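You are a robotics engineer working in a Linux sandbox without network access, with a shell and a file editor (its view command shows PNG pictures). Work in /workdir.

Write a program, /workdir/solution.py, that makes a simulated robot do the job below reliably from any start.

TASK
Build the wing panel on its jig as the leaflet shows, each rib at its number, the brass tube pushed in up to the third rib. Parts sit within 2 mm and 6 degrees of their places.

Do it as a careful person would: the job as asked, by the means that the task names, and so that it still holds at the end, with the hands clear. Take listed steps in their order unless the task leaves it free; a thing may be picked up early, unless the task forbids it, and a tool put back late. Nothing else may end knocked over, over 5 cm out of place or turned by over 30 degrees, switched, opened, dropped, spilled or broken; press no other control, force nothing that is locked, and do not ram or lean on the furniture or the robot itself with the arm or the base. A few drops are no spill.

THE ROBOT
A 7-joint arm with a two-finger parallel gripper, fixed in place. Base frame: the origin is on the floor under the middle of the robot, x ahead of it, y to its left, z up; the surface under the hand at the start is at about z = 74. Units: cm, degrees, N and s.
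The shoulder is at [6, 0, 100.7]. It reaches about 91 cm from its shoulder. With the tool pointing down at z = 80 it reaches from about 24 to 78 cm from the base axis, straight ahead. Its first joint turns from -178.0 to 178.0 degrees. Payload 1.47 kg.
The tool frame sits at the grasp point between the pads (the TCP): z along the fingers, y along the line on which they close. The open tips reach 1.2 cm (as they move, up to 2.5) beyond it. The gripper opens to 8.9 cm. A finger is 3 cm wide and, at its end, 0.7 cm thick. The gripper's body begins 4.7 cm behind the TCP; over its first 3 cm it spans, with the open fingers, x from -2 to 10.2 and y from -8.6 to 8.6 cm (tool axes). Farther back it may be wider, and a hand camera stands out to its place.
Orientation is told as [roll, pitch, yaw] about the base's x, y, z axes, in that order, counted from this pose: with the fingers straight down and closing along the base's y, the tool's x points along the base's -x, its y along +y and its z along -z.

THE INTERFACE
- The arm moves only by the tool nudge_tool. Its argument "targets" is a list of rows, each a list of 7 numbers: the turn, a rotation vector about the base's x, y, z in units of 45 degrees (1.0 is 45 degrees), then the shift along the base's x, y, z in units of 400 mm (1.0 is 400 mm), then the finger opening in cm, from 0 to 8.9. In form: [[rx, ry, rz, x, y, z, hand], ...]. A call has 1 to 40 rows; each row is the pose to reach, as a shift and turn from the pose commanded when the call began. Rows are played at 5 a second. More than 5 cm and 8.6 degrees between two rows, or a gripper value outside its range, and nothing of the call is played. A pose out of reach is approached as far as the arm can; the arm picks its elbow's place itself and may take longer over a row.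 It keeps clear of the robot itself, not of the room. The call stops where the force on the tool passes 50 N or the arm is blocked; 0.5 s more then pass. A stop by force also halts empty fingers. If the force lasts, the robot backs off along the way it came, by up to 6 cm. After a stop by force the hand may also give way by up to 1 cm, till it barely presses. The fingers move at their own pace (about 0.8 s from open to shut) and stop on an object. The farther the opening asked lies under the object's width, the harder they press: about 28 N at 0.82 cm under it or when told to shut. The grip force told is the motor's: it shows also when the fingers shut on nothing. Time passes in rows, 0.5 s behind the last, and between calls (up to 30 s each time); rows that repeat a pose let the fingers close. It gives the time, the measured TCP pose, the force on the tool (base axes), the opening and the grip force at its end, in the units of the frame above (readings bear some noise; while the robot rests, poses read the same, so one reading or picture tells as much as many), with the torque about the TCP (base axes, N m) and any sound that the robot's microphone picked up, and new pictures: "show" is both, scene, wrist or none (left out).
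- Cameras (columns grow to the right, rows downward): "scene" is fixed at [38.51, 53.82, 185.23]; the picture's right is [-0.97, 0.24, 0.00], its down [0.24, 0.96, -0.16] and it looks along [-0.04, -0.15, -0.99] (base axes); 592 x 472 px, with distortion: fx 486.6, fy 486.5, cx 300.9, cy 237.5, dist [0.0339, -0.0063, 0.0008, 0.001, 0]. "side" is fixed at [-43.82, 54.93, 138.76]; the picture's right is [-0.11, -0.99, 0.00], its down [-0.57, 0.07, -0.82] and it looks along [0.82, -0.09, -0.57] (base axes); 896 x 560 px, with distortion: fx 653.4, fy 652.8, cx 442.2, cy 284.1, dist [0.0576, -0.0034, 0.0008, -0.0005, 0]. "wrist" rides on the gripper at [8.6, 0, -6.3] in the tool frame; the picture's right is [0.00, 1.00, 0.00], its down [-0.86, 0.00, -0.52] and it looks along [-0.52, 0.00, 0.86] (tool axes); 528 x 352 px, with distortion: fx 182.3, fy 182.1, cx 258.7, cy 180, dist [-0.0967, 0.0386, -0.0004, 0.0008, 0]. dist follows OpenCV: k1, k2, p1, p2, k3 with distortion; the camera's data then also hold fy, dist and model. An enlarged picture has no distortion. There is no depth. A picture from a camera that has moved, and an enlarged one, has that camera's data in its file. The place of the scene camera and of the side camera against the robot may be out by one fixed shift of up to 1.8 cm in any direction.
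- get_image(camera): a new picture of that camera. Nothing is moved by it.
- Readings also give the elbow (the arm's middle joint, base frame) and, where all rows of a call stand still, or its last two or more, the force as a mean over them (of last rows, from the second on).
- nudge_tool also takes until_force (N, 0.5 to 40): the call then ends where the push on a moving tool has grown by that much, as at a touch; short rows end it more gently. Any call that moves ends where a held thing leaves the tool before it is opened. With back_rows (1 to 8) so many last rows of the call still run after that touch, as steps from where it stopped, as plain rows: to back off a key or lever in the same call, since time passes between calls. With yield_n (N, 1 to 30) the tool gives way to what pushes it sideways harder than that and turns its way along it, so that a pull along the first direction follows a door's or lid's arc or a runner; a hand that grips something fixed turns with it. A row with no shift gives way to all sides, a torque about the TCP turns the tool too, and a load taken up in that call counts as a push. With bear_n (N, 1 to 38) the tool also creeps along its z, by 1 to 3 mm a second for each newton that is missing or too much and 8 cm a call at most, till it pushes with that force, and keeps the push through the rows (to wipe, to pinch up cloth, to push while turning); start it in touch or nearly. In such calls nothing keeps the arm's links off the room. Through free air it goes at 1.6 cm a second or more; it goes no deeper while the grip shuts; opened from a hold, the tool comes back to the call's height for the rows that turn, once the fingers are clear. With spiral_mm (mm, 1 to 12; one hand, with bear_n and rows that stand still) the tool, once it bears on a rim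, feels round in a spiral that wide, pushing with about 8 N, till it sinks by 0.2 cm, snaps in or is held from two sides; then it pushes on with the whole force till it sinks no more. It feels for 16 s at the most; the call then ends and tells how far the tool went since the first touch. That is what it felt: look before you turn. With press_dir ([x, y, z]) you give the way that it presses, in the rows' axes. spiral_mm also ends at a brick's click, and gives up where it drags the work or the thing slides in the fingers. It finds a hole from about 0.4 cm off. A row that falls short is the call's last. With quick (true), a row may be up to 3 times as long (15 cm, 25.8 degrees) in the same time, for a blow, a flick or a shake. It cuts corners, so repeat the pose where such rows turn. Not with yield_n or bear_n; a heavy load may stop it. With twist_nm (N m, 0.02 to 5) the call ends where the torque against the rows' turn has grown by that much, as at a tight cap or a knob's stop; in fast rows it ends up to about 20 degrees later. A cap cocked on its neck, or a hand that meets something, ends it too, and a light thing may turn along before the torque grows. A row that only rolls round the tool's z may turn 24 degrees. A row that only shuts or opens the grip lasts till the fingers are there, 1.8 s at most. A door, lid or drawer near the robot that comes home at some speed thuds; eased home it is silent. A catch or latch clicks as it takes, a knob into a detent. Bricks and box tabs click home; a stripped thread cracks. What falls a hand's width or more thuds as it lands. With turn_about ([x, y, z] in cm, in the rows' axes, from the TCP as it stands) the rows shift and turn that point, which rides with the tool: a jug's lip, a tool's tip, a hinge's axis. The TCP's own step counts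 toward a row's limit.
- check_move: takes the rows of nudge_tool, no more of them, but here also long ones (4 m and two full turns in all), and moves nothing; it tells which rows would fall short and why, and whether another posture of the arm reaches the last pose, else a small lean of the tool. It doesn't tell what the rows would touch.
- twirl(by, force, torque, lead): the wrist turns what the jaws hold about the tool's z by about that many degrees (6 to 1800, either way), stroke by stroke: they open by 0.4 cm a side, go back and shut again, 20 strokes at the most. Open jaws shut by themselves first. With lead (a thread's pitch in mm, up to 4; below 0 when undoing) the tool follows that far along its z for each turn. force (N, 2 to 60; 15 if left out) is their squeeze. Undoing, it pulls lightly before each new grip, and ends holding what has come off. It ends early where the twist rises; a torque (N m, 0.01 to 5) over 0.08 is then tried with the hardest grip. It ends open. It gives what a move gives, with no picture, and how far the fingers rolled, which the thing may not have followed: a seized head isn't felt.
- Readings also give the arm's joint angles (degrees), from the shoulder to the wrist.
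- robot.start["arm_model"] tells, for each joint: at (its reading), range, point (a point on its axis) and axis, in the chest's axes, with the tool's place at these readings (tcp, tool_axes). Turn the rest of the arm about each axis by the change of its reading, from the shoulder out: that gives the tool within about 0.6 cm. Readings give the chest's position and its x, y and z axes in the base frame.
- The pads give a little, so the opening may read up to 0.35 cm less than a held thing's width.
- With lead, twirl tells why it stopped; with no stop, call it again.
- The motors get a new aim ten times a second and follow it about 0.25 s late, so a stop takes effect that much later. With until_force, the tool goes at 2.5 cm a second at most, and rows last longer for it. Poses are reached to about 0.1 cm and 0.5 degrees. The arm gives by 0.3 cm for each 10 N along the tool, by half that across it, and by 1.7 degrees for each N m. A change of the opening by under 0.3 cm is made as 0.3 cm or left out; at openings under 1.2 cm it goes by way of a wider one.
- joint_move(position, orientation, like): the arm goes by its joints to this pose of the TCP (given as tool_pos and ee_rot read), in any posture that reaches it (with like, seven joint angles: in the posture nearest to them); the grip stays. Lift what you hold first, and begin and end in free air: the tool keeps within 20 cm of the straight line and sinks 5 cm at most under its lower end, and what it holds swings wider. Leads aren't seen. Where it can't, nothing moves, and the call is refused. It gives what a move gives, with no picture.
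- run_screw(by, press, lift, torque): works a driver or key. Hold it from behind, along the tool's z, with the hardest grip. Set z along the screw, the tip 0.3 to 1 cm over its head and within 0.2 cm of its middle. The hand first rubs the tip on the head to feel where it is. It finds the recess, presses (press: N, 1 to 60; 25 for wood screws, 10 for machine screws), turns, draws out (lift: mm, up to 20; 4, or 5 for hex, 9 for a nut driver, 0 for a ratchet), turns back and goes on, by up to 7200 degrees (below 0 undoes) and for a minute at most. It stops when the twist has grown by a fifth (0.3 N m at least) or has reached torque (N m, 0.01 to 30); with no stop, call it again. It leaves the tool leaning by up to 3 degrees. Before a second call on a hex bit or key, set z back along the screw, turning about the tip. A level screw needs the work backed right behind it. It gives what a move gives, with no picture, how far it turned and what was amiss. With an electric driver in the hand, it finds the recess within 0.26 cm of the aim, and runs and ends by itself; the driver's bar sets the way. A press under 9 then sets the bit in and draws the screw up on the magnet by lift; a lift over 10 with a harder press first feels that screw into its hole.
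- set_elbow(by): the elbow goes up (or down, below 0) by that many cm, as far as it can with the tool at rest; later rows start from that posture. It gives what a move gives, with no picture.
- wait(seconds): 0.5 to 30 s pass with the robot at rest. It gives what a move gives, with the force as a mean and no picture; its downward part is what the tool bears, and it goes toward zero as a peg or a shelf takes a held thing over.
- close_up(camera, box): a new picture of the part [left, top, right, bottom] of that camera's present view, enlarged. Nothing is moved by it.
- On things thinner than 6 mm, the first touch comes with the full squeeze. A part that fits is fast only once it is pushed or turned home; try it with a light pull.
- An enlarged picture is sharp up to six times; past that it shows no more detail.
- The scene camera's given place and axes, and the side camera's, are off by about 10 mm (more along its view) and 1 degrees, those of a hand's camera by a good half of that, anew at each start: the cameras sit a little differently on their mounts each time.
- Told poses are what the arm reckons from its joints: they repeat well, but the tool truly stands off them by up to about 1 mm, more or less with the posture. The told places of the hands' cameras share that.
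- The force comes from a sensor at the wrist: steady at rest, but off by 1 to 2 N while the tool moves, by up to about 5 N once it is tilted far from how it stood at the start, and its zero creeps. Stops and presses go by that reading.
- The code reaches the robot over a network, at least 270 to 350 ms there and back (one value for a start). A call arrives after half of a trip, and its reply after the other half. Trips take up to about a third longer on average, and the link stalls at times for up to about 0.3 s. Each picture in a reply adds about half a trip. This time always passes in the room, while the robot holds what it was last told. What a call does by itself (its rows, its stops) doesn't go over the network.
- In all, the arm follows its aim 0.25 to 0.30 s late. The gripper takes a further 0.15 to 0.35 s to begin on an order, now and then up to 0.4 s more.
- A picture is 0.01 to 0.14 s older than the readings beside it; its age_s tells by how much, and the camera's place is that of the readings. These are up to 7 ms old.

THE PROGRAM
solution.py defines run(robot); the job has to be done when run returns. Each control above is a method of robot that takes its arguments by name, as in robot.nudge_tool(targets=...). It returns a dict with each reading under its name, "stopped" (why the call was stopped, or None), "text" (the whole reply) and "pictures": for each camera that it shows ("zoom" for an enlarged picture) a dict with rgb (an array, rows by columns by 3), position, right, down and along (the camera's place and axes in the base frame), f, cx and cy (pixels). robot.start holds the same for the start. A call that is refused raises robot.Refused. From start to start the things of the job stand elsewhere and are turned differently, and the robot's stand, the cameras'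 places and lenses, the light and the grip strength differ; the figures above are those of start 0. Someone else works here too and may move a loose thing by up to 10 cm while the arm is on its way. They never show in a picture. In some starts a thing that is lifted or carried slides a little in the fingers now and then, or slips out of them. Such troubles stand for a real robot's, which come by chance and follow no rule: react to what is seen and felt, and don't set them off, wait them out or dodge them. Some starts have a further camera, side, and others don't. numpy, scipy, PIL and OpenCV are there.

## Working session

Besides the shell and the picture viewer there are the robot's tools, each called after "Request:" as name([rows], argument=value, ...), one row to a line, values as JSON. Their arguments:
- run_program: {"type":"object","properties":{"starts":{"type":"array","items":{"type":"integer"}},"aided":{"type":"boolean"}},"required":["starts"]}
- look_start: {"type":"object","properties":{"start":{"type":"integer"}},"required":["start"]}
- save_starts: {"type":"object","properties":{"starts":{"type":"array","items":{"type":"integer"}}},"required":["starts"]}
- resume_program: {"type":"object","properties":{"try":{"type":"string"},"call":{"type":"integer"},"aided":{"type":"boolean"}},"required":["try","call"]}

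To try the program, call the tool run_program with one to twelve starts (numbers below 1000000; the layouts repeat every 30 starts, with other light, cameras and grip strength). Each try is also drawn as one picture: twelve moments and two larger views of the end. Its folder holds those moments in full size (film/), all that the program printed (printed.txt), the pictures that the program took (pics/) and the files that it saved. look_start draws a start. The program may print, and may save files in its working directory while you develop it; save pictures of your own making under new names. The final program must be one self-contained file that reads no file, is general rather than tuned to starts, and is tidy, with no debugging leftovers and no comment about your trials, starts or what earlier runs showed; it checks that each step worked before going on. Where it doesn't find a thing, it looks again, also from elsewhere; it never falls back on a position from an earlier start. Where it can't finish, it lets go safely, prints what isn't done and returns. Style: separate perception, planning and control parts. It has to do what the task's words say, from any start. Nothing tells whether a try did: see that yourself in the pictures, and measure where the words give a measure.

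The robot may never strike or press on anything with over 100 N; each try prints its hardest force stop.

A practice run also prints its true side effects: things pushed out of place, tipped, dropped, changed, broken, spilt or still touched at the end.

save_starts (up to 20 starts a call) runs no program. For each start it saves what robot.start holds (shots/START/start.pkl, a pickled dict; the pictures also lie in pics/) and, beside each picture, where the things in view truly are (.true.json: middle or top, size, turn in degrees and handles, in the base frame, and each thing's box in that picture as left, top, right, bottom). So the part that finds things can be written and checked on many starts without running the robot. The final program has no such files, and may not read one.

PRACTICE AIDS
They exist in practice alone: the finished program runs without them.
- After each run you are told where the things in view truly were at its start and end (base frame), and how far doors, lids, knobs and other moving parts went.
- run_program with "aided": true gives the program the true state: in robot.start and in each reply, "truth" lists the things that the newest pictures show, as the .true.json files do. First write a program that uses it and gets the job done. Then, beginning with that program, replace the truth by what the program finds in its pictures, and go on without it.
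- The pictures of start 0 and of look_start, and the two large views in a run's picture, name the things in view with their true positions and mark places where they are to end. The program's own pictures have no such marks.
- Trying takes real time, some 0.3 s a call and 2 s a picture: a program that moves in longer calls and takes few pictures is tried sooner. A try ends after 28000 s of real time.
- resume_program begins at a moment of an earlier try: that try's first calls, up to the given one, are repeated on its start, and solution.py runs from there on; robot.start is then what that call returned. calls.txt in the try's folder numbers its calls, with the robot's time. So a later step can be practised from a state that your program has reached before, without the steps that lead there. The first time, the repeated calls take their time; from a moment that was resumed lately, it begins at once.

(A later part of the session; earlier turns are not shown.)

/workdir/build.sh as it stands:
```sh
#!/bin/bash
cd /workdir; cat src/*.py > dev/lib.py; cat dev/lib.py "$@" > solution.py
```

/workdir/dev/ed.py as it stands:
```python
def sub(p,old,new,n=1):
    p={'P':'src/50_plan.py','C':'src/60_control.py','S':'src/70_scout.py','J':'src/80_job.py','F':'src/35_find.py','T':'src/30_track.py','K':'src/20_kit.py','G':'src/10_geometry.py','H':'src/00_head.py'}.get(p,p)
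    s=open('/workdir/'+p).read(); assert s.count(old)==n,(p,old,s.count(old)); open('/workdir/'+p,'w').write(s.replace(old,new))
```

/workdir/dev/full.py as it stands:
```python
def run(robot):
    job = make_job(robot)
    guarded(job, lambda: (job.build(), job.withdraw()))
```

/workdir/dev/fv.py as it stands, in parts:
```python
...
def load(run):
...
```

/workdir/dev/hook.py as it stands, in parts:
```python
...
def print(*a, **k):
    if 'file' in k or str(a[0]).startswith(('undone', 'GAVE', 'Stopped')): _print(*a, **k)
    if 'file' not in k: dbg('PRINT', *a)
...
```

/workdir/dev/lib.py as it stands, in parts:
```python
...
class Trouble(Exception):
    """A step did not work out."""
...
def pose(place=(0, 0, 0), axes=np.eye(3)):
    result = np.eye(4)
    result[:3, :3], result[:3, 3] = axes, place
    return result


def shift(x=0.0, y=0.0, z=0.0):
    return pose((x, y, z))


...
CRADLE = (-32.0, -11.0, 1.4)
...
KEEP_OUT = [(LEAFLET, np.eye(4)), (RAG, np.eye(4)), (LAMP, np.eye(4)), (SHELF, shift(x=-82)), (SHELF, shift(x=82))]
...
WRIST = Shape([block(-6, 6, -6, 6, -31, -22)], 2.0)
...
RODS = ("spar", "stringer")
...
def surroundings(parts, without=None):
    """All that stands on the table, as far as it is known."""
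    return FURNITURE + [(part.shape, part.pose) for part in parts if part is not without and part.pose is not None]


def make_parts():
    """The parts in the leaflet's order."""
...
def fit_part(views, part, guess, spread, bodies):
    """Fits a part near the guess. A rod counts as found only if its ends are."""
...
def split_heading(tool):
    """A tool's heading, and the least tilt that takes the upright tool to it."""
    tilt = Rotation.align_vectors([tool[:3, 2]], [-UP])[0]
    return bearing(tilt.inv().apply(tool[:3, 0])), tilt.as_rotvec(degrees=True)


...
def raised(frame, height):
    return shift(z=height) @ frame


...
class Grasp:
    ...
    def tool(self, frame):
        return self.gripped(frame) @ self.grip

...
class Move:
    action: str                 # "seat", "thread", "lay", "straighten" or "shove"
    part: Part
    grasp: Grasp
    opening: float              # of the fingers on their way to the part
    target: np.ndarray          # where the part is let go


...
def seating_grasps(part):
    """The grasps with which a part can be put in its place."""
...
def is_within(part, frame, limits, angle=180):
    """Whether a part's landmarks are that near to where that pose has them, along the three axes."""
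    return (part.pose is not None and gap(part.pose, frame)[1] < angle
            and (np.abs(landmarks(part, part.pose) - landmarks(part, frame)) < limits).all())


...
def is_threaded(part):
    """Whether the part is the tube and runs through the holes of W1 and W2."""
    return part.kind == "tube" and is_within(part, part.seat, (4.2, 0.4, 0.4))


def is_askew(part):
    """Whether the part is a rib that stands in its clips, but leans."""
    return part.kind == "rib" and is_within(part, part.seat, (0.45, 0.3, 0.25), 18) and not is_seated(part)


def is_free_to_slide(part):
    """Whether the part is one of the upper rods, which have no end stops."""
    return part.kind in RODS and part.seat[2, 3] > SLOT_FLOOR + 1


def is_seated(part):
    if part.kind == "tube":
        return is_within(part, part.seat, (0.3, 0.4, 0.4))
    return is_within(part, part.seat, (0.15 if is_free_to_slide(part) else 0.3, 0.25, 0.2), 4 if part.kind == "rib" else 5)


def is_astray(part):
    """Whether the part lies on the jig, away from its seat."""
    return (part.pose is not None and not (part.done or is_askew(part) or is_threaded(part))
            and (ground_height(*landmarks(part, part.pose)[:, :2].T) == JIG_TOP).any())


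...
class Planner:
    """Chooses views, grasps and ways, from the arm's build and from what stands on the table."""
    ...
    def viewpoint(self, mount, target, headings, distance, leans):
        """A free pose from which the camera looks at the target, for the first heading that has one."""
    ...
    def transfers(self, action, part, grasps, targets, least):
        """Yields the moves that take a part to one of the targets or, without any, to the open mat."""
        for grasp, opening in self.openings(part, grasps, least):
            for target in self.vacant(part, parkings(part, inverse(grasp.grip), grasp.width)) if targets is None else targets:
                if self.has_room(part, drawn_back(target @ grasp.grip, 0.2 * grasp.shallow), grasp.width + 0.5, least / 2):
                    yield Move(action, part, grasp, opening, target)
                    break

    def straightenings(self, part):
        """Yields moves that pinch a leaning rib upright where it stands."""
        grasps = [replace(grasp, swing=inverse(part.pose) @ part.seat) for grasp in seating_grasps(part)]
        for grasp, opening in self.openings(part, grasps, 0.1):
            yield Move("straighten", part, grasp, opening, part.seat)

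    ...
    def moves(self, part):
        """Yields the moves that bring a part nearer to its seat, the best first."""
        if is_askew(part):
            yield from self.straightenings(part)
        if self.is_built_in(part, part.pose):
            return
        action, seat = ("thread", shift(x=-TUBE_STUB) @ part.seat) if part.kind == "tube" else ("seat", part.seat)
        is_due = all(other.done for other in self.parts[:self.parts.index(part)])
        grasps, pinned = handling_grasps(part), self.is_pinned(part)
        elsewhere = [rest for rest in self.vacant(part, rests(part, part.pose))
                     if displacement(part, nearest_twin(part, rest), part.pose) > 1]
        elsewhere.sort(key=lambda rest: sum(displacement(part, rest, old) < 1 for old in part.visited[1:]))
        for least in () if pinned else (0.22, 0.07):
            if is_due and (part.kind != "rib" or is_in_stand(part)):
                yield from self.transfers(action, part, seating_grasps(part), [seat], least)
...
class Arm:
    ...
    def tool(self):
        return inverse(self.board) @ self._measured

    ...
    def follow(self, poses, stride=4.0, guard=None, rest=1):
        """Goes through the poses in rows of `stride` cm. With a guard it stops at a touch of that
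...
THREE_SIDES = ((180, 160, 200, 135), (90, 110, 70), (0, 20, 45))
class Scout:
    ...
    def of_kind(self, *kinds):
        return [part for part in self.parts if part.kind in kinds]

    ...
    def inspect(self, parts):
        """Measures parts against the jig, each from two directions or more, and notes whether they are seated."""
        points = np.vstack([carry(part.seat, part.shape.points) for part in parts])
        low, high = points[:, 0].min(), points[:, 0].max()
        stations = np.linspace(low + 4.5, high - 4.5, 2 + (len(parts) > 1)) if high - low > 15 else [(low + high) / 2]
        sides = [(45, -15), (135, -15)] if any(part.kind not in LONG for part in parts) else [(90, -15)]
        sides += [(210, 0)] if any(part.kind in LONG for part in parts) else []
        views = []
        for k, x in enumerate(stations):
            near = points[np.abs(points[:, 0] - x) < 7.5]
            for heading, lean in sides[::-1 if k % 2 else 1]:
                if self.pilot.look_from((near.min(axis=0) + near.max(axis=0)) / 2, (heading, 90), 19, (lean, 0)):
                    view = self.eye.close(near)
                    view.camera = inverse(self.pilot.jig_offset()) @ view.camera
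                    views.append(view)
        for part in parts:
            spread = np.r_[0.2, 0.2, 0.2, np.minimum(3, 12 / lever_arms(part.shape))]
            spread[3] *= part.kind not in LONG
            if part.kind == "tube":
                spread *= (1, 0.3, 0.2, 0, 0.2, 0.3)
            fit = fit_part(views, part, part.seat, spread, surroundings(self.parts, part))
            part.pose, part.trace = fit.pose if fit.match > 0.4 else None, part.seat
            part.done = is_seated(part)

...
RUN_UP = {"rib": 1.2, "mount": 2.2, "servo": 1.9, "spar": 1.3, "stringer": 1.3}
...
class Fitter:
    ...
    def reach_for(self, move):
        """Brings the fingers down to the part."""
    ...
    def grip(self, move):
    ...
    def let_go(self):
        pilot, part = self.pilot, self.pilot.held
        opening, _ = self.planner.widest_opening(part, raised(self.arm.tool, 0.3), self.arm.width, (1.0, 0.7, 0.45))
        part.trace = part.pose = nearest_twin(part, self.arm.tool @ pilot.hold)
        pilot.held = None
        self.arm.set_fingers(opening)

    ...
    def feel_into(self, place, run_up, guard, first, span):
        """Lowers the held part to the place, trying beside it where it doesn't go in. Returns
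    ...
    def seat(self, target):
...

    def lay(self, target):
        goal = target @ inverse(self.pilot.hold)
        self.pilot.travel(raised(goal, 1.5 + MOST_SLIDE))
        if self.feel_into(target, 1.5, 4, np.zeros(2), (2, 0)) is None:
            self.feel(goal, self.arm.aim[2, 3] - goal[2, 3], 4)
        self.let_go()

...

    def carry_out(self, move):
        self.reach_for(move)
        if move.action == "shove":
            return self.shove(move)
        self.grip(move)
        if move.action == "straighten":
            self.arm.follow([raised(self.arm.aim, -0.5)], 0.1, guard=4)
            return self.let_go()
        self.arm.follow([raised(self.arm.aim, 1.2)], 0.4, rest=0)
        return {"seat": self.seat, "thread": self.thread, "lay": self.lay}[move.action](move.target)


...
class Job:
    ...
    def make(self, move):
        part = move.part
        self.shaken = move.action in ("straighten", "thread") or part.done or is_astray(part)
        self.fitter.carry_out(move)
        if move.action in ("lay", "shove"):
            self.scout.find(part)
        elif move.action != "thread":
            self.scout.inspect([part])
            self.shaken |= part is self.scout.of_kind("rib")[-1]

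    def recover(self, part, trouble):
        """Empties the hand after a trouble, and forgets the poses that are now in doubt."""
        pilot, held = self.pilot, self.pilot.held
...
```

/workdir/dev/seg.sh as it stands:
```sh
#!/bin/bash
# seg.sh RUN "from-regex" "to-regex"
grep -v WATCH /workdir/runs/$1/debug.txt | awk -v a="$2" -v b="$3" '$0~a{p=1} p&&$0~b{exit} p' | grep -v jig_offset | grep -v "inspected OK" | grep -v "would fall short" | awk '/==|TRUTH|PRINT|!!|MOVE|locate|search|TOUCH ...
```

```bash
cd /workdir; W=200 dev/seg.sh 025_start12 "== joiner tube step 1 " "== upper spar step" | head -50; W=200 dev/seg.sh 025_start12 "^\[172[01]\]" "XXX" | head -20; echo; W=200 dev/seg.sh 025_start15 "== joiner tube step 1 " "XXX" | head -40; for s in 10 11 13 14; do grep -E "HOLE|BUTT" runs/025_start$s/debug.txt | sed -E 's/^\[[0-9]+\] +//; s/ +/ /g' | tr '\n' ';'; echo; done
```

```text
[1379] == joiner tube step 1 clock 2589.5 joints [26. 27. 32. 95. -11. 77. 16.]
[1380] MOVE joiner tube lay to [-33.3 -11. 1.4 0. 0. 0.] from [-31.6 -11. 1.4 -0. -0. -0.] grip [0. 0. 1.9] hd 180 tilt [-0. 0. 0.] op 1.9
[1398] move TOUCH at [-33.34 -10.98 3.4] togo [-0.02 -0.02 -0.98] f [0.1 -0.6 1.2] w 0.56
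[1406] fit#506 locate joiner tube guess [-33.3 -11. 1.4 0. -0.1 0.] -> [-33.8 -11.1 1.4 0. -0.1 0.1] t 2.0
[1406] == joiner tube step 2 clock 2641.7 joints [93. 38. 15. 85. -11. 59. 155.]
[1410] MOVE joiner tube lay to [-32.2 -11. 1.4 0. 0. 0.] from [-33.8 -11.1 1.4 0. -0.1 0.1] grip [0. 0. 1.9] hd 0 tilt [-0. 0. 0.] op 1.9
[1426] move TOUCH at [-32.19 -10.99 3.35] togo [-0. -0.01 -0.97] f [0.1 -0.6 1.2] w 0.56
[1435] fit#509 locate joiner tube guess [-32.2 -11. 1.4 -0. 0. 0.] -> [-32.4 -11. 1.5 0. 0.5 -0.3] t 2.2
[1435] == joiner tube step 3 clock 2696.9 joints [93. 36. 13. 87. -9. 58. 154.]
[1436] MOVE joiner tube thread to [-14.2 1.7 3.7 0. 0. 0.] from [-32.4 -11. 1.5 0. 0.5 -0.3] grip [-6.2 -0. 2.] hd 180 tilt [0. 1. 0.] op 1.9
[1452] move TOUCH at [-31.76 1.69 3.23] togo [0.58 0.01 -0.01] f [-1.1 -1.1 0.] w 0.56
[1453] BUTT 0.083
[1459] HOLE [1.02 0.05 -0.11]
[1462] HOLE [0.69 0.04 -0.04]
[1465] HOLE [0.39 -0.01 -0.]
[1476] move TOUCH at [-23.12 1.72 5.48] togo [0.38 0.04 0.01] f [-0.1 -0.8 0.3] w 0.56
[1476] PRINT joiner tube: it did not go through the holes
[1483] move TOUCH at [-38.47 -11.01 3.51] togo [0.01 0.01 -1.09] f [-0.1 -0.7 1.3] w 0.56
[1484] == joiner tube step 4 clock 2791.4 joints [83. 59. 38. 67. -35. 65. -13.]
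[1491] fit#519 locate joiner tube guess [-32.2 -11. 1.5 0. -0.1 0.2] -> [-32.3 -11. 1.4 0. -0.1 0.3] t 3.8

[488] == joiner tube step 1 clock 912.3 joints [1. 10. 3. 114. 1. 71. 4.]
[489] MOVE joiner tube thread to [-14.2 1.7 3.7 0. 0. 0.] from [-32.1 -11. 1.4 0. 0. -0.] grip [-6.2 -0. 2.] hd 180 tilt [0. 0. 0.] op 1.9
[504] move TOUCH at [-31.84 1.62 3.28] togo [0.62 0.08 -0.06] f [-0.1 -0.2 0.4] w 0.55
[505] BUTT 0.122
[511] HOLE None
[511] PRINT joiner tube: it is not in line with the hole
[518] move TOUCH at [-38.47 -10.98 3.39] togo [-0.06 -0.02 -0.97] f [0.3 -0.1 1.3] w 0.55
[519] == joiner tube step 2 clock 973.3 joints [44. 41. 26. 93. -22. 51. -12.]
[526] fit#126 locate joiner tube guess [-32.1 -11. 1.4 -0. -0.1 -0.1] -> [-32.1 -11. 1.4 0. -0.1 0.1] t 1.8
[553] == joiner tube step 3 clock 1027.2 joints [-0. -4. 7. 134. -0. 50. -114.]
[554] MOVE joiner tube thread to [-14.2 1.7 3.7 0. 0. 0.] from [-32.1 -11. 1.4 0. -0.1 0.1] grip [-6.2 -0. 2.] hd -180 tilt [0. -0. 0.] op 1.9
[569] move TOUCH at [-31.67 1.65 3.27] togo [0.39 0.05 -0.05] f [-0.1 -0.2 -0.6] w 0.55
[570] BUTT -0.112
[576] HOLE [1.07 0.02 -0.05]
[579] HOLE [0.81 0.01 -0.02]
[582] HOLE [0.38 0.02 -0.02]
[598] == joiner tube step 4 clock 1110.1 joints [21. 26. 24. 113. -14. 44. -37.]
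[645] == rib W2 step 2 clock 1194.2 joints [-14. 12. 20. 116. -3. 68. 7.]
[646] MOVE rib W2 straighten to [-11.2 3.3 2.6 0. 0. 0.] from [-11.2 3.3 2.6 -0.3 4.1 0.] grip [-0. 2.1 2.8] hd 90 tilt [0. -0. 0.] op 1.8
[656] move TOUCH at [-11.25 5.43 5.43] togo [-0. -0.01 -0.51] f [1.3 0.3 0.8] w 0.29
[664] == joiner tube step 5 clock 1225.0 joints [11. 34. 31. 85. -18. 80. -0.]
[691] == joiner tube step 6 clock 1265.6 joints [-28. -4. 34. 134. 3. 50. -116.]
[695] move TOUCH at [-20.98 4.59 3.14] togo [0.43 0.01 0.06] f [0.3 0.2 0.5] w 0.0
[696] BUTT -0.07
[738] PRINT undone: []
BUTT -0.101;HOLE [ 1.1 -0.04 -0.04];HOLE [ 0.76 0.01 -0.01];HOLE [ 0.42 -0.01 -0. ];BUTT -0.072;
BUTT 0.104;HOLE [1.02 0.09 0.08];HOLE [ 0.7 -0.01 0.02];HOLE [0.47 0.05 0.04];BUTT 0.023;
BUTT -0.057;HOLE [ 1.13 -0.06 0.06];HOLE [0.83 0.01 0.03];HOLE [ 0.56 0.05 -0.03];BUTT 0.015;
BUTT 0.051;HOLE [1.02 0.12 0.05];HOLE [ 0.76 -0.02 -0.02];HOLE [ 0.52 -0.01 -0.01];BUTT 0.012;awk: warning: escape sequence `\[' treated as plain `['
awk: warning: escape sequence `\]' treated as plain `]'
```

```bash
cd /workdir/dev; python3 - <<'E'
from ed import sub
sub('S','''            fit = fit_part(views, part, part.seat, spread, surroundings(self.parts, part))
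''','''            fits = [fit_part(views, part, part.seat, share * spread, surroundings(self.parts, part))
                    for share in ((0.25, 1) if part.kind in RODS else (1,))]
            fit = max(fits, key=lambda fit: fit.match)
''')
sub('P','''def is_seated(part):
    if part.kind == "tube":
        return is_within(part, part.seat, (0.3, 0.4, 0.4))
    return is_within(part, part.seat, (0.15 if is_free_to_slide(part) else 0.3, 0.25, 0.2), 4 if part.kind == "rib" else 5)
''','''def is_adrift(part):
    """Whether the part is an upper rod that lies in its notches, but too far along them."""
    return is_free_to_slide(part) and is_within(part, part.seat, (2.0, 0.25, 0.2)) and not is_seated(part)


def is_seated(part):
    if part.kind == "tube":
        return is_within(part, part.seat, (0.3, 0.4, 0.4))
    along = min(0.105 + 0.01 * len(part.visited), 0.17) if is_free_to_slide(part) else 0.3
    return is_within(part, part.seat, (along, 0.25, 0.2), 4 if part.kind == "rib" else 5)
''')
sub('P','not (part.done or is_askew(part) or is_threaded(part))','not (part.done or is_askew(part) or is_adrift(part) or is_threaded(part))')
sub('P','''            yield from self.straightenings(part)
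''','''            yield from self.straightenings(part)
        if is_adrift(part):
            yield from self.transfers("trim", part, seating_grasps(part), [part.seat], 0.1)
''')
sub('P','# "seat", "thread", "lay", "straighten" or "shove"','# "seat", "thread", "lay", "straighten", "trim" or "shove"')
sub('J','''    def lay(self, target):
''','''    def trim(self, place):
        if self.feel_into(place, RUN_UP[self.pilot.held.kind], 6, np.zeros(2), (0, 4)) is None:
            raise Trouble("it did not go back in")
        self.let_go()

    def lay(self, target):
''')
sub('J','''    def carry_out(self, move):
        self.reach_for(move)
''','''    def carry_out(self, move):
        arm, drift = self.arm, move.part.pose[0, 3] - move.target[0, 3]
        self.reach_for(move)
''')
sub('J','''            self.arm.follow([raised(self.arm.aim, -0.5)], 0.1, guard=4)
            return self.let_go()
        self.arm.follow([raised(self.arm.aim, 1.2)], 0.4, rest=0)
        return {"seat": self.seat, "thread": self.thread, "lay": self.lay}[move.action](move.target)
''','''            arm.follow([raised(arm.aim, -0.5)], 0.1, guard=4)
            return self.let_go()
        target = shift(x=-drift) @ arm.tool @ self.pilot.hold if move.action == "trim" else move.target
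        arm.follow([raised(arm.aim, 1.2)], 0.4, rest=0)
        return {"seat": self.seat, "thread": self.thread, "trim": self.trim, "lay": self.lay}[move.action](target)
''')
sub('J','move.action in ("straighten", "thread") or','move.action in ("straighten", "trim", "thread") or')
sub('J','''            self.shaken |= part is self.scout.of_kind("rib")[-1]
''','''            self.shaken |= part is self.scout.of_kind("rib")[-1]
            if part.done:
                self.tries = []
''')
E
cd ..; ./build.sh dev/hook.py dev/full.py; cat dev/plan_test.py | head -60
```

```text
import sys; sys.path.insert(0,'/workdir/dev'); sys.path.insert(0,'/workdir')
from viz import *
import tr
def setup(s):
    T=tr.things(s); c,yaw,z=tr.board(T); B=shift(*c,z+1.5)@turn('z',yaw); parts=make_parts()
    st=pickle.load(open(f'/workdir/shots/{s}/start.pkl','rb')); pl=Planner(st['arm_model'],parts)
    pl.shoulder=carry(inverse(B),np.array(st['chest position'])+st['arm_model']['point'][1])
    for p,x in zip(parts[1:9],(30.7,-30.7,-41.1,41.1,-25.5,35.9,-35.9,25.5)): p.pose=shift(x,2,.6)
    for k,y,z in ((0,-12.2,1.5),(13,-15.3,1.5),(11,-5.9,1.45),(12,-9.1,1.45)): parts[k].pose=shift(0,y,z)
    parts[14].pose=shift(*CRADLE)
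    for k,n in ((9,'servo mount'),(10,'aileron servo')):
        t=[t for t in T if t['name']==n]
        if not t: parts[k].pose=shift(30,-10,1.4 if k==10 else .55); continue
        t=t[0]
        parts[k].pose=shift(*carry(inverse(B),t['centre']))@turn('z',t['yaw']-yaw)@turn('x' if t['tilt']>80 else 'y',t['tilt'])
    return parts,pl
if __name__=='__main__':
  for s in sys.argv[1:]:
    parts,pl=setup(s); print('start',s,pl.shoulder.round(),[step_of(p.pose).round(1) for p in parts[9:11]]); out=[]
    for p in parts:
        for k in range(6):
            t=time.time(); m=next(pl.moves(p),None)
            if m is None: print('  NONE',p.name); break
            tool=m.grasp.tool(m.part.pose)
            if m.action!="seat" or p.kind in SMALL: print("  ",m.part.name,m.action,step_of(m.target).round(1) if m.action!="seat" else "",m.grasp.grip[:3,3].round(1),round(split_heading(tool)[0]),split_heading(tool)[1].round(),round(m.opening,1),round(time.time()-t,1))
            else: out.append(f"{m.grasp.cost:.1f}/{m.opening:.1f}")
            m.part.pose=m.target
            if m.action=="seat": break
        p.pose=p.seat; p.done=True
    print('   ',*out)
```

```bash
cd /workdir; cat > dev/w6.py <<'E'
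import sys; sys.path.insert(0,'/workdir/dev')
from lib import *
import pickle,time
np.set_printoptions(precision=1,suppress=True)
d=pickle.load(open('/workdir/runs/025_start11/cp_cal.pkl','rb'))
for sh in ((5.2,-53.7),(10.2,-43.7),(16,-37),(21,-42),(1,-37),(0,-43.7),(-5,-42),(26,-37),(20,-48.7)):
    parts=make_parts(); pl=Planner(d['start']['arm_model'],parts); pl.shoulder=np.r_[sh,25.25]; out=[]; t=time.time()
    for p,x in zip(parts[1:9],(30.7,-30.7,-41.1,41.1,-25.5,35.9,-35.9,25.5)): p.pose=shift(x,2,.6)
    for k,y,z in ((0,-12.2,1.5),(13,-15.3,1.5),(11,-5.9,1.45),(12,-9.1,1.45)): parts[k].pose=shift(0,y,z)
    parts[14].pose=shift(*CRADLE); parts[9].pose=shift(50,-8,-.95); parts[10].pose=shift(50,3,-.1)
    views=[pl.viewpoint(d['mount'],np.array(t_,float),h,r,l) for t_,h,r,l in [((-38.5,6,1.8),(180,160),19,(-10,0)),((-28,6,1.8),(180,160),19,(-10,0)),(CRADLE,(90,45),17,(0,)),*[((x,0,0),h,28,(0,)) for x in (43,-40) for h in THREE_SIDES],*[((50,3,0),h,17,(0,)) for h in THREE_SIDES],*[((-41,6,1),h,17,(0,)) for h in THREE_SIDES]]]
    for p in parts:
        m=next(pl.moves(p),None)
        out.append('NONE' if m is None else f"{m.action[0]}{np.linalg.norm(split_heading(m.grasp.tool(m.part.pose))[1]):.0f}")
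        p.pose=p.seat; p.done=True
    for p in parts[11:14]:
        p.pose=shift(x=.2)@p.seat; p.done=False; m=next(pl.moves(p),None); out.append(f'{m.action}{m.grasp.grip[[0,2],3]}'); p.pose=p.seat; p.done=True
    print(sh,*out,'|',*['-' if v is None else f'{split_heading(v)[0]:.0f}/{np.linalg.norm(split_heading(v)[1]):.0f}' for v in views],round(time.time()-t))
E
python3 dev/w6.py
```

```text
(5.2, -53.7) s0 s0 s0 s10 s0 s0 s0 s5 s0 s0 l25 s0 s0 s0 t0 trim[4.5 1.7] trim[-0.   1.7] trim[4.5 1.7] | 180/15 180/0 90/0 180/0 90/15 0/15 180/15 90/15 0/0 - 90/15 0/15 180/15 90/15 - 2
(10.2, -43.7) s0 s0 s0 s0 s0 s0 s0 s0 s0 s0 s0 s0 s0 s0 t0 trim[4.5 1.7] trim[-0.   1.7] trim[4.5 1.7] | 180/15 180/10 90/0 180/0 90/0 0/0 180/15 90/15 0/0 180/0 90/0 0/0 180/15 90/15 - 3
(16, -37) s0 s0 s0 s0 s0 s0 s0 s0 s0 s0 s0 s0 s0 s0 t0 trim[4.5 1.7] trim[-0.   1.7] trim[4.5 1.7] | 180/15 180/10 90/0 180/0 90/0 0/0 180/15 90/15 0/0 180/0 90/0 0/0 180/15 90/15 - 2
(21, -42) s0 s0 s0 s30 s0 s0 s0 s10 s0 s0 s0 s0 s0 s0 t0 trim[4.5 1.7] trim[-0.   1.7] trim[4.5 1.7] | 180/15 180/0 90/0 180/0 90/0 0/0 180/30 90/30 - 180/0 90/0 0/0 180/30 90/30 - 2
(1, -37) l20 s0 s0 s0 s0 s0 s0 s0 s0 s0 s0 s0 s0 l20 t0 trim[4.5 1.7] trim[-0.   1.7] trim[4.5 1.7] | 180/15 180/10 90/0 180/0 90/0 0/0 180/0 90/0 0/0 180/0 90/0 0/0 180/15 90/15 0/0 4
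(0, -43.7) s0 s0 s0 s0 s0 s0 s0 s0 s0 s0 s0 s0 s0 s0 t0 trim[4.5 1.7] trim[-0.   1.7] trim[4.5 1.7] | 180/15 180/10 90/0 180/0 90/0 0/0 180/0 90/0 0/0 180/0 90/0 0/0 180/15 90/15 0/0 2
(-5, -42) s0 s0 s0 s0 s0 s0 s0 s0 s0 s0 l0 s0 s0 s0 t0 trim[4.5 1.7] trim[-0.   1.7] trim[4.5 1.7] | 180/15 180/10 90/0 180/0 90/0 0/0 180/0 90/0 0/0 180/0 90/0 0/15 180/15 90/15 0/0 2
(26, -37) s0 s0 s0 s40 s0 s0 s0 s15 s0 s0 s0 s0 s0 s0 t0 trim[4.5 1.7] trim[-0.   1.7] trim[4.5 1.7] | 180/30 180/0 90/0 180/0 90/0 0/0 180/30 90/30 - 180/0 90/0 0/0 180/30 90/42 - 2
(20, -48.7) s0 s0 s10 s40 s0 s0 s0 s25 s0 s0 s0 s0 s0 s0 t0 trim[4.5 1.7] trim[-0.   1.7] trim[4.5 1.7] | 180/30 180/15 90/0 180/0 90/0 0/0 180/30 90/30 - 180/0 90/0 0/0 180/30 90/42 - 3
```

Request:
run_program(starts=[16,17,18,19,20,21])

```text
start 16: the program ran to its end; ended at 2148 s after 1098 calls; force stops 0; side effects: none; picture: runs/027_start16/film.png
truly, at the start (base frame, cm): panel rib middle [49.0, -14.7, 77.3], turned -90.0 degrees; panel rib middle [48.6, 46.7, 77.3], turned -90.0 degrees; panel rib middle [48.2, 57.1, 77.3], turned -90.0 degrees; panel rib middle [47.8, -25.1, 77.3], turned -90.0 degrees; panel rib middle [47.4, 41.5, 77.3], turned -90.0 degrees; panel rib middle [47.1, -19.9, 77.3], turned -90.0 degrees; panel rib middle [46.7, 51.9, 77.3], turned -90.0 degrees; panel rib middle [46.3, -9.5, 77.3], turned -90.0 degrees; spruce spar middle [27.8, 16.0, 77.0], turned -90.0 degrees; spruce spar middle [30.9, 16.0, 77.0], turned -90.0 degrees; carbon stringer middle [34.0, 16.0, 76.9], turned -90.0 degrees; carbon stringer middle [37.1, 16.0, 76.9], turned -90.0 degrees; servo mount middle [46.0, -29.7, 75.7], turned -105.0 degrees; aileron servo middle [53.0,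 -32.1, 75.4], turned -78.0 degrees; joiner tube middle [32.0, 48.0, 76.9], turned -90.0 degrees; parts box middle [26.2, -63.5, 106.0], turned -174.0 degrees
truly, at the end (base frame, cm): panel rib middle [50.2, 31.8, 79.3], turned -90.0 degrees; panel rib middle [49.8, 27.2, 79.3], turned -90.0 degrees; panel rib middle [49.4, 22.7, 79.3], turned -90.0 degrees; panel rib middle [49.0, 18.3, 79.3], turned -90.0 degrees; panel rib middle [48.7, 13.8, 79.3], turned -90.0 degrees; panel rib middle [48.3, 9.3, 79.3], turned -90.0 degrees; panel rib middle [47.9, 4.8, 79.3], turned -90.0 degrees; panel rib middle [47.6, 0.3, 79.3], turned -90.0 degrees; spruce spar middle [46.2, 16.0, 80.2], turned -90.0 degrees; spruce spar middle [46.3, 16.0, 78.4], turned -90.0 degrees; carbon stringer middle [43.1, 16.0, 79.8], turned -90.0 degrees; carbon stringer middle [50.4, 16.0, 79.3], turned -90.0 degrees; servo mount middle [48.3, 16.0, 79.0], turned -90.0 degrees; aileron servo middle [48.3, 16.0, 79.6], turned -90.0 degrees; joiner tube middle [44.6, 29.0, 79.1], turned -90.0 degrees; wing jig middle [49.5, 16.0, 77.1], turned -90.0 degrees
undone: []

start 17: the program ran to its end; ended at 1701 s after 873 calls; force stops 0; side effects: none; picture: runs/027_start17/film.png
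truly, at the start (base frame, cm): panel rib middle [48.5, 27.8, 77.3], turned -45.0 degrees; panel rib middle [4.8, 70.9, 77.3], turned -45.0 degrees; panel rib middle [-2.8, 78.0, 77.3], turned -45.0 degrees; panel rib middle [55.1, 19.6, 77.3], turned -45.0 degrees; panel rib middle [7.7, 66.4, 77.3], turned -45.0 degrees; panel rib middle [50.9, 22.8, 77.3], turned -45.0 degrees; panel rib middle [-0.2, 73.3, 77.3], turned -45.0 degrees; panel rib middle [43.0, 29.6, 77.3], turned -45.0 degrees; spruce spar middle [11.9, 34.5, 77.0], turned -45.0 degrees; spruce spar middle [14.1, 36.7, 77.0], turned -45.0 degrees; carbon stringer middle [16.3, 38.9, 76.9], turned -45.0 degrees; carbon stringer middle [18.4, 41.1, 76.9], turned -45.0 degrees; servo mount middle [40.9, 10.8, 76.0], turned 67.0 degrees; aileron servo middle [45.3, 6.3, 76.9], turned -4.0 degrees; joiner tube middle [-7.8, 60.1, 76.9], turned -45.0 degrees; parts box middle [66.2, -22.6, 112.0], turned -137.0 degrees
truly, at the end (base frame, cm): panel rib middle [16.6, 61.5, 79.3], turned -45.0 degrees; panel rib middle [19.5, 58.0, 79.3], turned -45.0 degrees; panel rib middle [22.4, 54.6, 79.3], turned -45.0 degrees; panel rib middle [25.3, 51.2, 79.3], turned -45.0 degrees; panel rib middle [28.2, 47.7, 79.3], turned -45.0 degrees; panel rib middle [31.1, 44.3, 79.3], turned -45.0 degrees; panel rib middle [34.1, 40.8, 79.3], turned -45.0 degrees; panel rib middle [37.0, 37.4, 79.3], turned -45.0 degrees; spruce spar middle [24.9, 47.5, 80.2], turned -45.0 degrees; spruce spar middle [24.9, 47.6, 78.4], turned -45.0 degrees; carbon stringer middle [22.7, 45.4, 79.8], turned -45.0 degrees; carbon stringer middle [27.8, 50.6, 79.3], turned -45.0 degrees; servo mount middle [26.4, 49.0, 79.0],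 turned 135.0 degrees; aileron servo middle [26.4, 49.0, 79.6], turned -45.0 degrees; joiner tube middle [14.7, 55.6, 79.1], turned -45.0 degrees; wing jig middle [27.2, 49.9, 77.1], turned -45.0 degrees
undone: []

start 18: the program ran to its end; ended at 1896 s after 1018 calls; force stops 0; side effects: none; picture: runs/027_start18/film.png
truly, at the start (base frame, cm): panel rib middle [62.7, 27.8, 77.3], turned -45.0 degrees; panel rib middle [19.0, 70.9, 77.3], turned -45.0 degrees; panel rib middle [11.4, 78.0, 77.3], turned -45.0 degrees; panel rib middle [69.2, 19.6, 77.3], turned -45.0 degrees; panel rib middle [21.9, 66.4, 77.3], turned -45.0 degrees; panel rib middle [65.0, 22.8, 77.3], turned -45.0 degrees; panel rib middle [14.0, 73.3, 77.3], turned -45.0 degrees; panel rib middle [57.1, 29.6, 77.3], turned -45.0 degrees; spruce spar middle [26.0, 34.5, 77.0], turned -45.0 degrees; spruce spar middle [28.2, 36.7, 77.0], turned -45.0 degrees; carbon stringer middle [30.4, 38.9, 76.9], turned -45.0 degrees; carbon stringer middle [32.6, 41.1, 76.9], turned -45.0 degrees; servo mount middle [71.6, 30.4, 76.0], turned 150.0 degrees; aileron servo middle [58.1, 11.8, 76.9], turned -16.0 degrees; joiner tube middle [6.4, 60.1, 76.9], turned -45.0 degrees; wing board middle [36.8, 45.3, 75.5], turned -45.0 degrees
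truly, at the end (base frame, cm): panel rib middle [30.8, 61.6, 79.3], turned -45.0 degrees; panel rib middle [33.7, 58.1, 79.3], turned -45.0 degrees; panel rib middle [36.6, 54.6, 79.3], turned -45.0 degrees; panel rib middle [39.5, 51.2, 79.3], turned -45.0 degrees; panel rib middle [42.4, 47.7, 79.3], turned -45.0 degrees; panel rib middle [45.3, 44.3, 79.3], turned -45.0 degrees; panel rib middle [48.2, 40.8, 79.3], turned -45.0 degrees; panel rib middle [51.2, 37.3, 79.3], turned -45.0 degrees; spruce spar middle [39.2, 47.5, 80.2], turned -45.0 degrees; spruce spar middle [39.1, 47.6, 78.4], turned -45.0 degrees; carbon stringer middle [37.0, 45.4, 79.8], turned -45.0 degrees; carbon stringer middle [42.1, 50.5, 79.3], turned -45.0 degrees; servo mount middle [40.6, 49.0, 79.0], turned 135.0 degrees; aileron servo middle [40.6, 49.0, 79.6], turned -45.0 degrees; joiner tube middle [28.8, 55.7, 79.1], turned -45.0 degrees; wing jig middle [41.4, 49.9, 77.1], turned -45.0 degrees
undone: []

start 19: the program ran to its end; ended at 1313 s after 691 calls; force stops 0; side effects: none; picture: runs/027_start19/film.png
truly, at the start (base frame, cm): panel rib middle [55.6, 20.7, 77.3], turned -45.0 degrees; panel rib middle [11.9, 63.8, 77.3], turned -45.0 degrees; panel rib middle [4.3, 70.9, 77.3], turned -45.0 degrees; panel rib middle [62.2, 12.5, 77.3], turned -45.0 degrees; panel rib middle [14.8, 59.4, 77.3], turned -45.0 degrees; panel rib middle [58.0, 15.7, 77.3], turned -45.0 degrees; panel rib middle [6.9, 66.2, 77.3], turned -45.0 degrees; panel rib middle [50.1, 22.5, 77.3], turned -45.0 degrees; spruce spar middle [18.9, 27.4, 77.0], turned -45.0 degrees; spruce spar middle [21.1, 29.6, 77.0], turned -45.0 degrees; carbon stringer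 middle [23.3, 31.8, 76.9], turned -45.0 degrees; carbon stringer middle [25.5, 34.0, 76.9], turned -45.0 degrees; servo mount middle [50.7, 5.5, 76.0], turned -107.0 degrees; aileron servo middle [58.2, 4.2, 76.9], turned 129.0 degrees; joiner tube middle [-0.7, 53.0, 76.9], turned -45.0 degrees; wing board middle [29.7, 38.2, 75.5], turned -45.0 degrees
truly, at the end (base frame, cm): panel rib middle [23.6, 54.4, 79.3], turned -45.0 degrees; panel rib middle [26.6, 51.0, 79.3], turned -45.0 degrees; panel rib middle [29.5, 47.5, 79.3], turned -45.0 degrees; panel rib middle [32.4, 44.1, 79.3], turned -45.0 degrees; panel rib middle [35.3, 40.7, 79.3], turned -45.0 degrees; panel rib middle [38.2, 37.2, 79.3], turned -45.0 degrees; panel rib middle [41.2, 33.8, 79.3], turned -45.0 degrees; panel rib middle [44.1, 30.4, 79.3], turned -45.0 degrees; spruce spar middle [32.0, 40.5, 80.2], turned -45.0 degrees; spruce spar middle [31.9, 40.6, 78.4], turned -45.0 degrees; carbon stringer middle [29.8, 38.3, 79.8], turned -45.0 degrees; carbon stringer middle [35.0, 43.5, 79.3], turned -45.0 degrees; servo mount middle [33.5, 42.1, 79.0], turned -45.0 degrees; aileron servo middle [33.5, 42.1, 79.6], turned -45.0 degrees; joiner tube middle [21.7, 48.6, 79.1], turned -45.0 degrees; wing jig middle [34.3, 42.8, 77.1], turned -45.0 degrees
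undone: []

start 20: the program ran to its end; ended at 1983 s after 964 calls; force stops 0; side effects: none; picture: runs/027_start20/film.png
truly, at the start (base frame, cm): panel rib middle [55.6, 27.8, 77.3], turned -45.0 degrees; panel rib middle [11.9, 70.9, 77.3], turned -45.0 degrees; panel rib middle [4.3, 78.0, 77.3], turned -45.0 degrees; panel rib middle [62.2, 19.6, 77.3], turned -45.0 degrees; panel rib middle [14.8, 66.4, 77.3], turned -45.0 degrees; panel rib middle [58.0, 22.8, 77.3], turned -45.0 degrees; panel rib middle [6.9, 73.3, 77.3], turned -45.0 degrees; panel rib middle [50.1, 29.6, 77.3], turned -45.0 degrees; spruce spar middle [18.9, 34.5, 77.0], turned -45.0 degrees; spruce spar middle [21.1, 36.7, 77.0], turned -45.0 degrees; carbon stringer middle [23.3, 38.9, 76.9], turned -45.0 degrees; carbon stringer middle [25.5, 41.1, 76.9], turned -45.0 degrees; servo mount middle [41.9, 21.1, 76.0], turned -87.0 degrees; aileron servo middle [66.5, 15.4, 75.4], turned -153.0 degrees; joiner tube middle [-0.7, 60.1, 76.9], turned -45.0 degrees; wing jig middle [34.3, 49.9, 77.1], turned -45.0 degrees
truly, at the end (base frame, cm): panel rib middle [23.7, 61.5, 79.3], turned -45.0 degrees; panel rib middle [26.6, 58.1, 79.3], turned -45.0 degrees; panel rib middle [29.5, 54.7, 79.3], turned -45.0 degrees; panel rib middle [32.5, 51.2, 79.3], turned -45.0 degrees; panel rib middle [35.4, 47.8, 79.3], turned -45.0 degrees; panel rib middle [38.3, 44.3, 79.3], turned -45.0 degrees; panel rib middle [41.2, 40.9, 79.3], turned -45.0 degrees; panel rib middle [44.1, 37.4, 79.3], turned -45.0 degrees; spruce spar middle [32.0, 47.7, 80.2], turned -45.0 degrees; spruce spar middle [32.0, 47.7, 78.4], turned -45.0 degrees; carbon stringer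 middle [29.9, 45.4, 79.8], turned -45.0 degrees; carbon stringer middle [35.0, 50.6, 79.3], turned -45.0 degrees; servo mount middle [33.6, 49.1, 79.0], turned -45.0 degrees; aileron servo middle [33.6, 49.1, 79.6], turned -45.0 degrees; joiner tube middle [21.8, 55.7, 79.1], turned 135.0 degrees; wing jig middle [34.3, 49.9, 77.1], turned -45.0 degrees
undone: []

start 21: the program ran to its end; ended at 1919 s after 1000 calls; force stops 0; side effects: none; picture: runs/027_start21/film.png
truly, at the start (base frame, cm): panel rib middle [59.1, 31.3, 77.3], turned -45.0 degrees; panel rib middle [15.5, 74.4, 77.3], turned -45.0 degrees; panel rib middle [7.8, 81.5, 77.3], turned -45.0 degrees; panel rib middle [65.7, 23.2, 77.3], turned -45.0 degrees; panel rib middle [18.3, 70.0, 77.3], turned -45.0 degrees; panel rib middle [61.5, 26.3, 77.3], turned -45.0 degrees; panel rib middle [10.5, 76.8, 77.3], turned -45.0 degrees; panel rib middle [53.6, 33.1, 77.3], turned -45.0 degrees; spruce spar middle [22.5, 38.0, 77.0], turned -45.0 degrees; spruce spar middle [24.7, 40.2, 77.0], turned -45.0 degrees; carbon stringer middle [26.9, 42.4, 76.9], turned -45.0 degrees; carbon stringer middle [29.1, 44.6, 76.9], turned -45.0 degrees; servo mount middle [64.9, 14.3, 75.4], turned -87.0 degrees; aileron servo middle [44.8, 24.8, 76.9], turned -136.0 degrees; joiner tube middle [2.8, 63.6, 76.9], turned -45.0 degrees; wing board middle [33.2, 48.8, 75.5], turned -45.0 degrees
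truly, at the end (base frame, cm): panel rib middle [27.2, 65.1, 79.3], turned -45.0 degrees; panel rib middle [30.1, 61.6, 79.3], turned -45.0 degrees; panel rib middle [33.0, 58.2, 79.3], turned -45.0 degrees; panel rib middle [36.0, 54.7, 79.3], turned -45.0 degrees; panel rib middle [38.9, 51.3, 79.3], turned -45.0 degrees; panel rib middle [41.8, 47.9, 79.3], turned -45.0 degrees; panel rib middle [44.8, 44.4, 79.3], turned -45.0 degrees; panel rib middle [47.7, 41.0, 79.3], turned -45.0 degrees; spruce spar middle [35.6, 51.1, 80.2], turned -45.0 degrees; spruce spar middle [35.5, 51.2, 78.4], turned -45.0 degrees; carbon stringer middle [33.4, 49.0, 79.8], turned -45.0 degrees; carbon stringer middle [38.6, 54.1, 79.3], turned -45.0 degrees; servo mount middle [37.1, 52.7, 79.0], turned -45.0 degrees; aileron servo middle [37.1, 52.7, 79.6], turned -45.0 degrees; joiner tube middle [25.3, 59.2, 79.1], turned -45.0 degrees; wing jig middle [37.8, 53.4, 77.1], turned -45.0 degrees
undone: []
```

```bash
cd /workdir; cp -r src dev/src_027
for s in 16 17 18 19 20 21; do echo "--- $s"; grep -E "PRINT|SLOTTED|lean|struck|blocked|sound|heard" runs/027_start$s/debug.txt | grep -v "fall short" | cut -c1-110 | tr '\n' ';'; echo;  grep -E "MOVE" runs/027_start$s/debug.txt | sed -E 's/ from.*//; s/ to \[.*//; s/MOVE //; s/rib //; s/servo mount/mount/; s/stringer/str/' | tr '\n' ';' | sed -E 's/\[[0-9]+\] W[1-8] seat;/./g'; echo; done
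```

```text
--- 16
[356] PRINT servo mount: the fingers missed it;[1098] PRINT undone: [];
[64] lower spar seat;........[347] mount seat;[381] mount seat;[416] servo seat;[443] rear str seat;[477] rear str trim;[534] front str seat;[568] front str trim;[638] upper spar seat;[672] upper spar trim;[742] front str trim;[798] joiner tube thread;[891] W2 straighten;[935] upper spar trim;[994] upper spar trim;
--- 17
[174]   SLOTTED True;[544] PRINT front stringer: it is no longer where it was;[873] PRINT undone: [];
[61] lower spar seat;........[349] mount seat;[390] servo seat;[415] rear str seat;[449] rear str trim;[506] front str seat;[541] front str trim;[578] front str seat;[638] front str trim;[696] upper spar seat;[730] joiner tube thread;
--- 18
[1018] PRINT undone: [];
[54] lower spar seat;........[333] mount seat;[380] servo seat;[412] rear str seat;[446] rear str trim;[503] front str seat;[537] front str trim;[596] front str trim;[665] front str trim;[720] front str trim;[778] upper spar seat;[811] joiner tube thread;[914] W2 straighten;
--- 19
[691] PRINT undone: [];
[61] lower spar seat;........[347] mount seat;[374] servo seat;[402] rear str seat;[436] front str seat;[470] upper spar seat;[504] joiner tube thread;[587] front str trim;
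--- 20
[116]   SLOTTED False;[404] PRINT servo mount: the fingers missed it;[683] PRINT joiner tube: it is not in line with the hole;[739] PRINT joiner tube: it slipped out of the fingers;[964] PRINT undone: [];
[62] lower spar seat;........[393] mount seat;[419] mount seat;[446] servo lay;[472] servo seat;[500] rear str seat;[534] front str seat;[568] upper spar seat;[602] joiner tube lay;[632] joiner tube lay;[660] joiner tube thread;[726] joiner tube thread;[774] joiner tube lay;[816] joiner tube lay;[844] joiner tube thread;
--- 21
[143]   SLOTTED False;[224] PRINT rib W2: it did not go in;[235]   SLOTTED True;[469]   SLOTTED True;[1000] PRINT undone: [];
[61] lower spar seat;.........[531] mount seat;[631] servo seat;[658] rear str seat;[692] rear str trim;[750] front str seat;[784] upper spar seat;[818] upper spar trim;[881] joiner tube thread;
```

```bash
cd /workdir; cat > dev/w7.py <<'E'
import sys; sys.path.insert(0,'/workdir/dev')
from lib import *
import pickle
P=make_parts()
for run in sys.argv[1:]:
    print(run); L=open(f'/workdir/runs/{run}/debug.txt').read().split('\n'); last=None
    for tag,n in (l.split() for l in open(f'/workdir/runs/{run}/cps.txt')):
        d=pickle.load(open(f'/workdir/runs/{run}/cp_{tag}.pkl','rb'))
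        xs=['  .  ' if p[0] is None or np.linalg.norm(p[0][:3,3]-q.seat[:3,3])>1 else f'{p[0][0,3]-q.seat[0,3]:+.2f}' for p,q in zip(d['parts'][11:],P[11:])]
        mv=[l.split('MOVE ')[1].split(' to ')[0].split(' from ')[0] for l in L if l.startswith(f'[{int(n)+1}] MOVE')]
        if xs[0]!='  .  ' and (xs!=last or mv): print('  ',n,*xs,*mv)
        last=xs
E
python3 dev/w7.py 027_start16 027_start17 027_start18 027_start21; for r in 025_start1{0,1,2,3,4,5} 027_start{19,20}; do python3 dev/w7.py $r | tail -1; done
```

```text
027_start16
   476 +0.32   .     .     .   rear stringer trim
   506 -0.06   .     .     .  
   533 +0.01   .     .     .   front stringer seat
   567 +0.01 +0.31   .     .   front stringer trim
   596 +0.01 -0.12   .     .  
   637 -0.01 -0.06   .     .   upper spar seat
   671 -0.01 -0.06 -0.33   .   upper spar trim
   702 -0.01 -0.06 +0.05   .  
   741 -0.01 -0.13 +0.08   .   front stringer trim
   770 -0.01 -0.08 +0.08   .  
   797 -0.02 -0.09 +0.11   .   joiner tube thread
   890 +0.05 +0.02 +0.38   .   rib W2 straighten
   934 +0.02 -0.01 +0.38   .   upper spar trim
   966 +0.02 -0.01 -0.14   .  
   993 +0.01 -0.03 -0.14   .   upper spar trim
   1024 +0.01 -0.03 -0.05   .  
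   1051 +0.01 -0.03 -0.00   .  
   1098 +0.04 +0.04 +0.01 +0.06
027_start17
   448 +0.21   .     .     .   rear stringer trim
   478 -0.03   .     .     .  
   505 -0.06   .     .     .   front stringer seat
   540 -0.06 +0.16   .     .   front stringer trim
   544 -0.06   .     .     .  
   577 -0.09 -0.01   .     .   front stringer seat
   609 -0.09 +0.22   .     .  
   636 -0.08 +0.22   .     .  
   668 -0.08 -0.09   .     .  
   695 -0.08 -0.01   .     .   upper spar seat
   729 -0.08 -0.01 -0.09   .   joiner tube thread
   814 -0.09 +0.03 +0.02   .  
   873 -0.09 +0.03 +0.02 +0.00
027_start18
   445 -0.12   .     .     .   rear stringer trim
   475 -0.02   .     .     .  
   502 +0.06   .     .     .   front stringer seat
   536 +0.06 +0.19   .     .   front stringer trim
   567 +0.06 -0.14   .     .  
   594 +0.07 -0.14   .     .  
   625 +0.07 +0.07   .     .  
   664 +0.05 +0.18   .     .   front stringer trim
   691 +0.05 -0.15   .     .  
   718 +0.07 -0.15   .     .  
   750 +0.07 -0.02   .     .  
   777 +0.07 +0.00   .     .   upper spar seat
   810 +0.07 +0.00 -0.02   .   joiner tube thread
   913 +0.08 +0.07 +0.09   .   rib W2 straighten
   959 +0.05 +0.05 +0.11   .  
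   1018 +0.05 +0.10 +0.05 -0.03
027_start21
   691 -0.16   .     .     .   rear stringer trim
   722 +0.02   .     .     .  
   749 +0.07   .     .     .   front stringer seat
   783 +0.07 +0.09   .     .   upper spar seat
   817 +0.07 +0.09 -0.17   .   upper spar trim
   853 +0.07 +0.09 +0.01   .  
   880 +0.07 +0.11 +0.09   .   joiner tube thread
   953 +0.08 +0.08 +0.07   .  
   1000 +0.08 +0.10 +0.08 +0.01
   932 +0.10 -0.04 +0.01 +0.08
   868 +0.01 +0.01 +0.13 +0.08
   1840 +0.02 +0.07 -0.04 +0.01
   820 +0.03 +0.09 -0.09 +0.01
   681 +0.08 -0.05 -0.09 -0.00
   738 -0.12 +0.03 -0.02 +0.08
   691 +0.01 -0.03 +0.03 +0.04
   964 -0.02 +0.08 -0.02 -0.01
```

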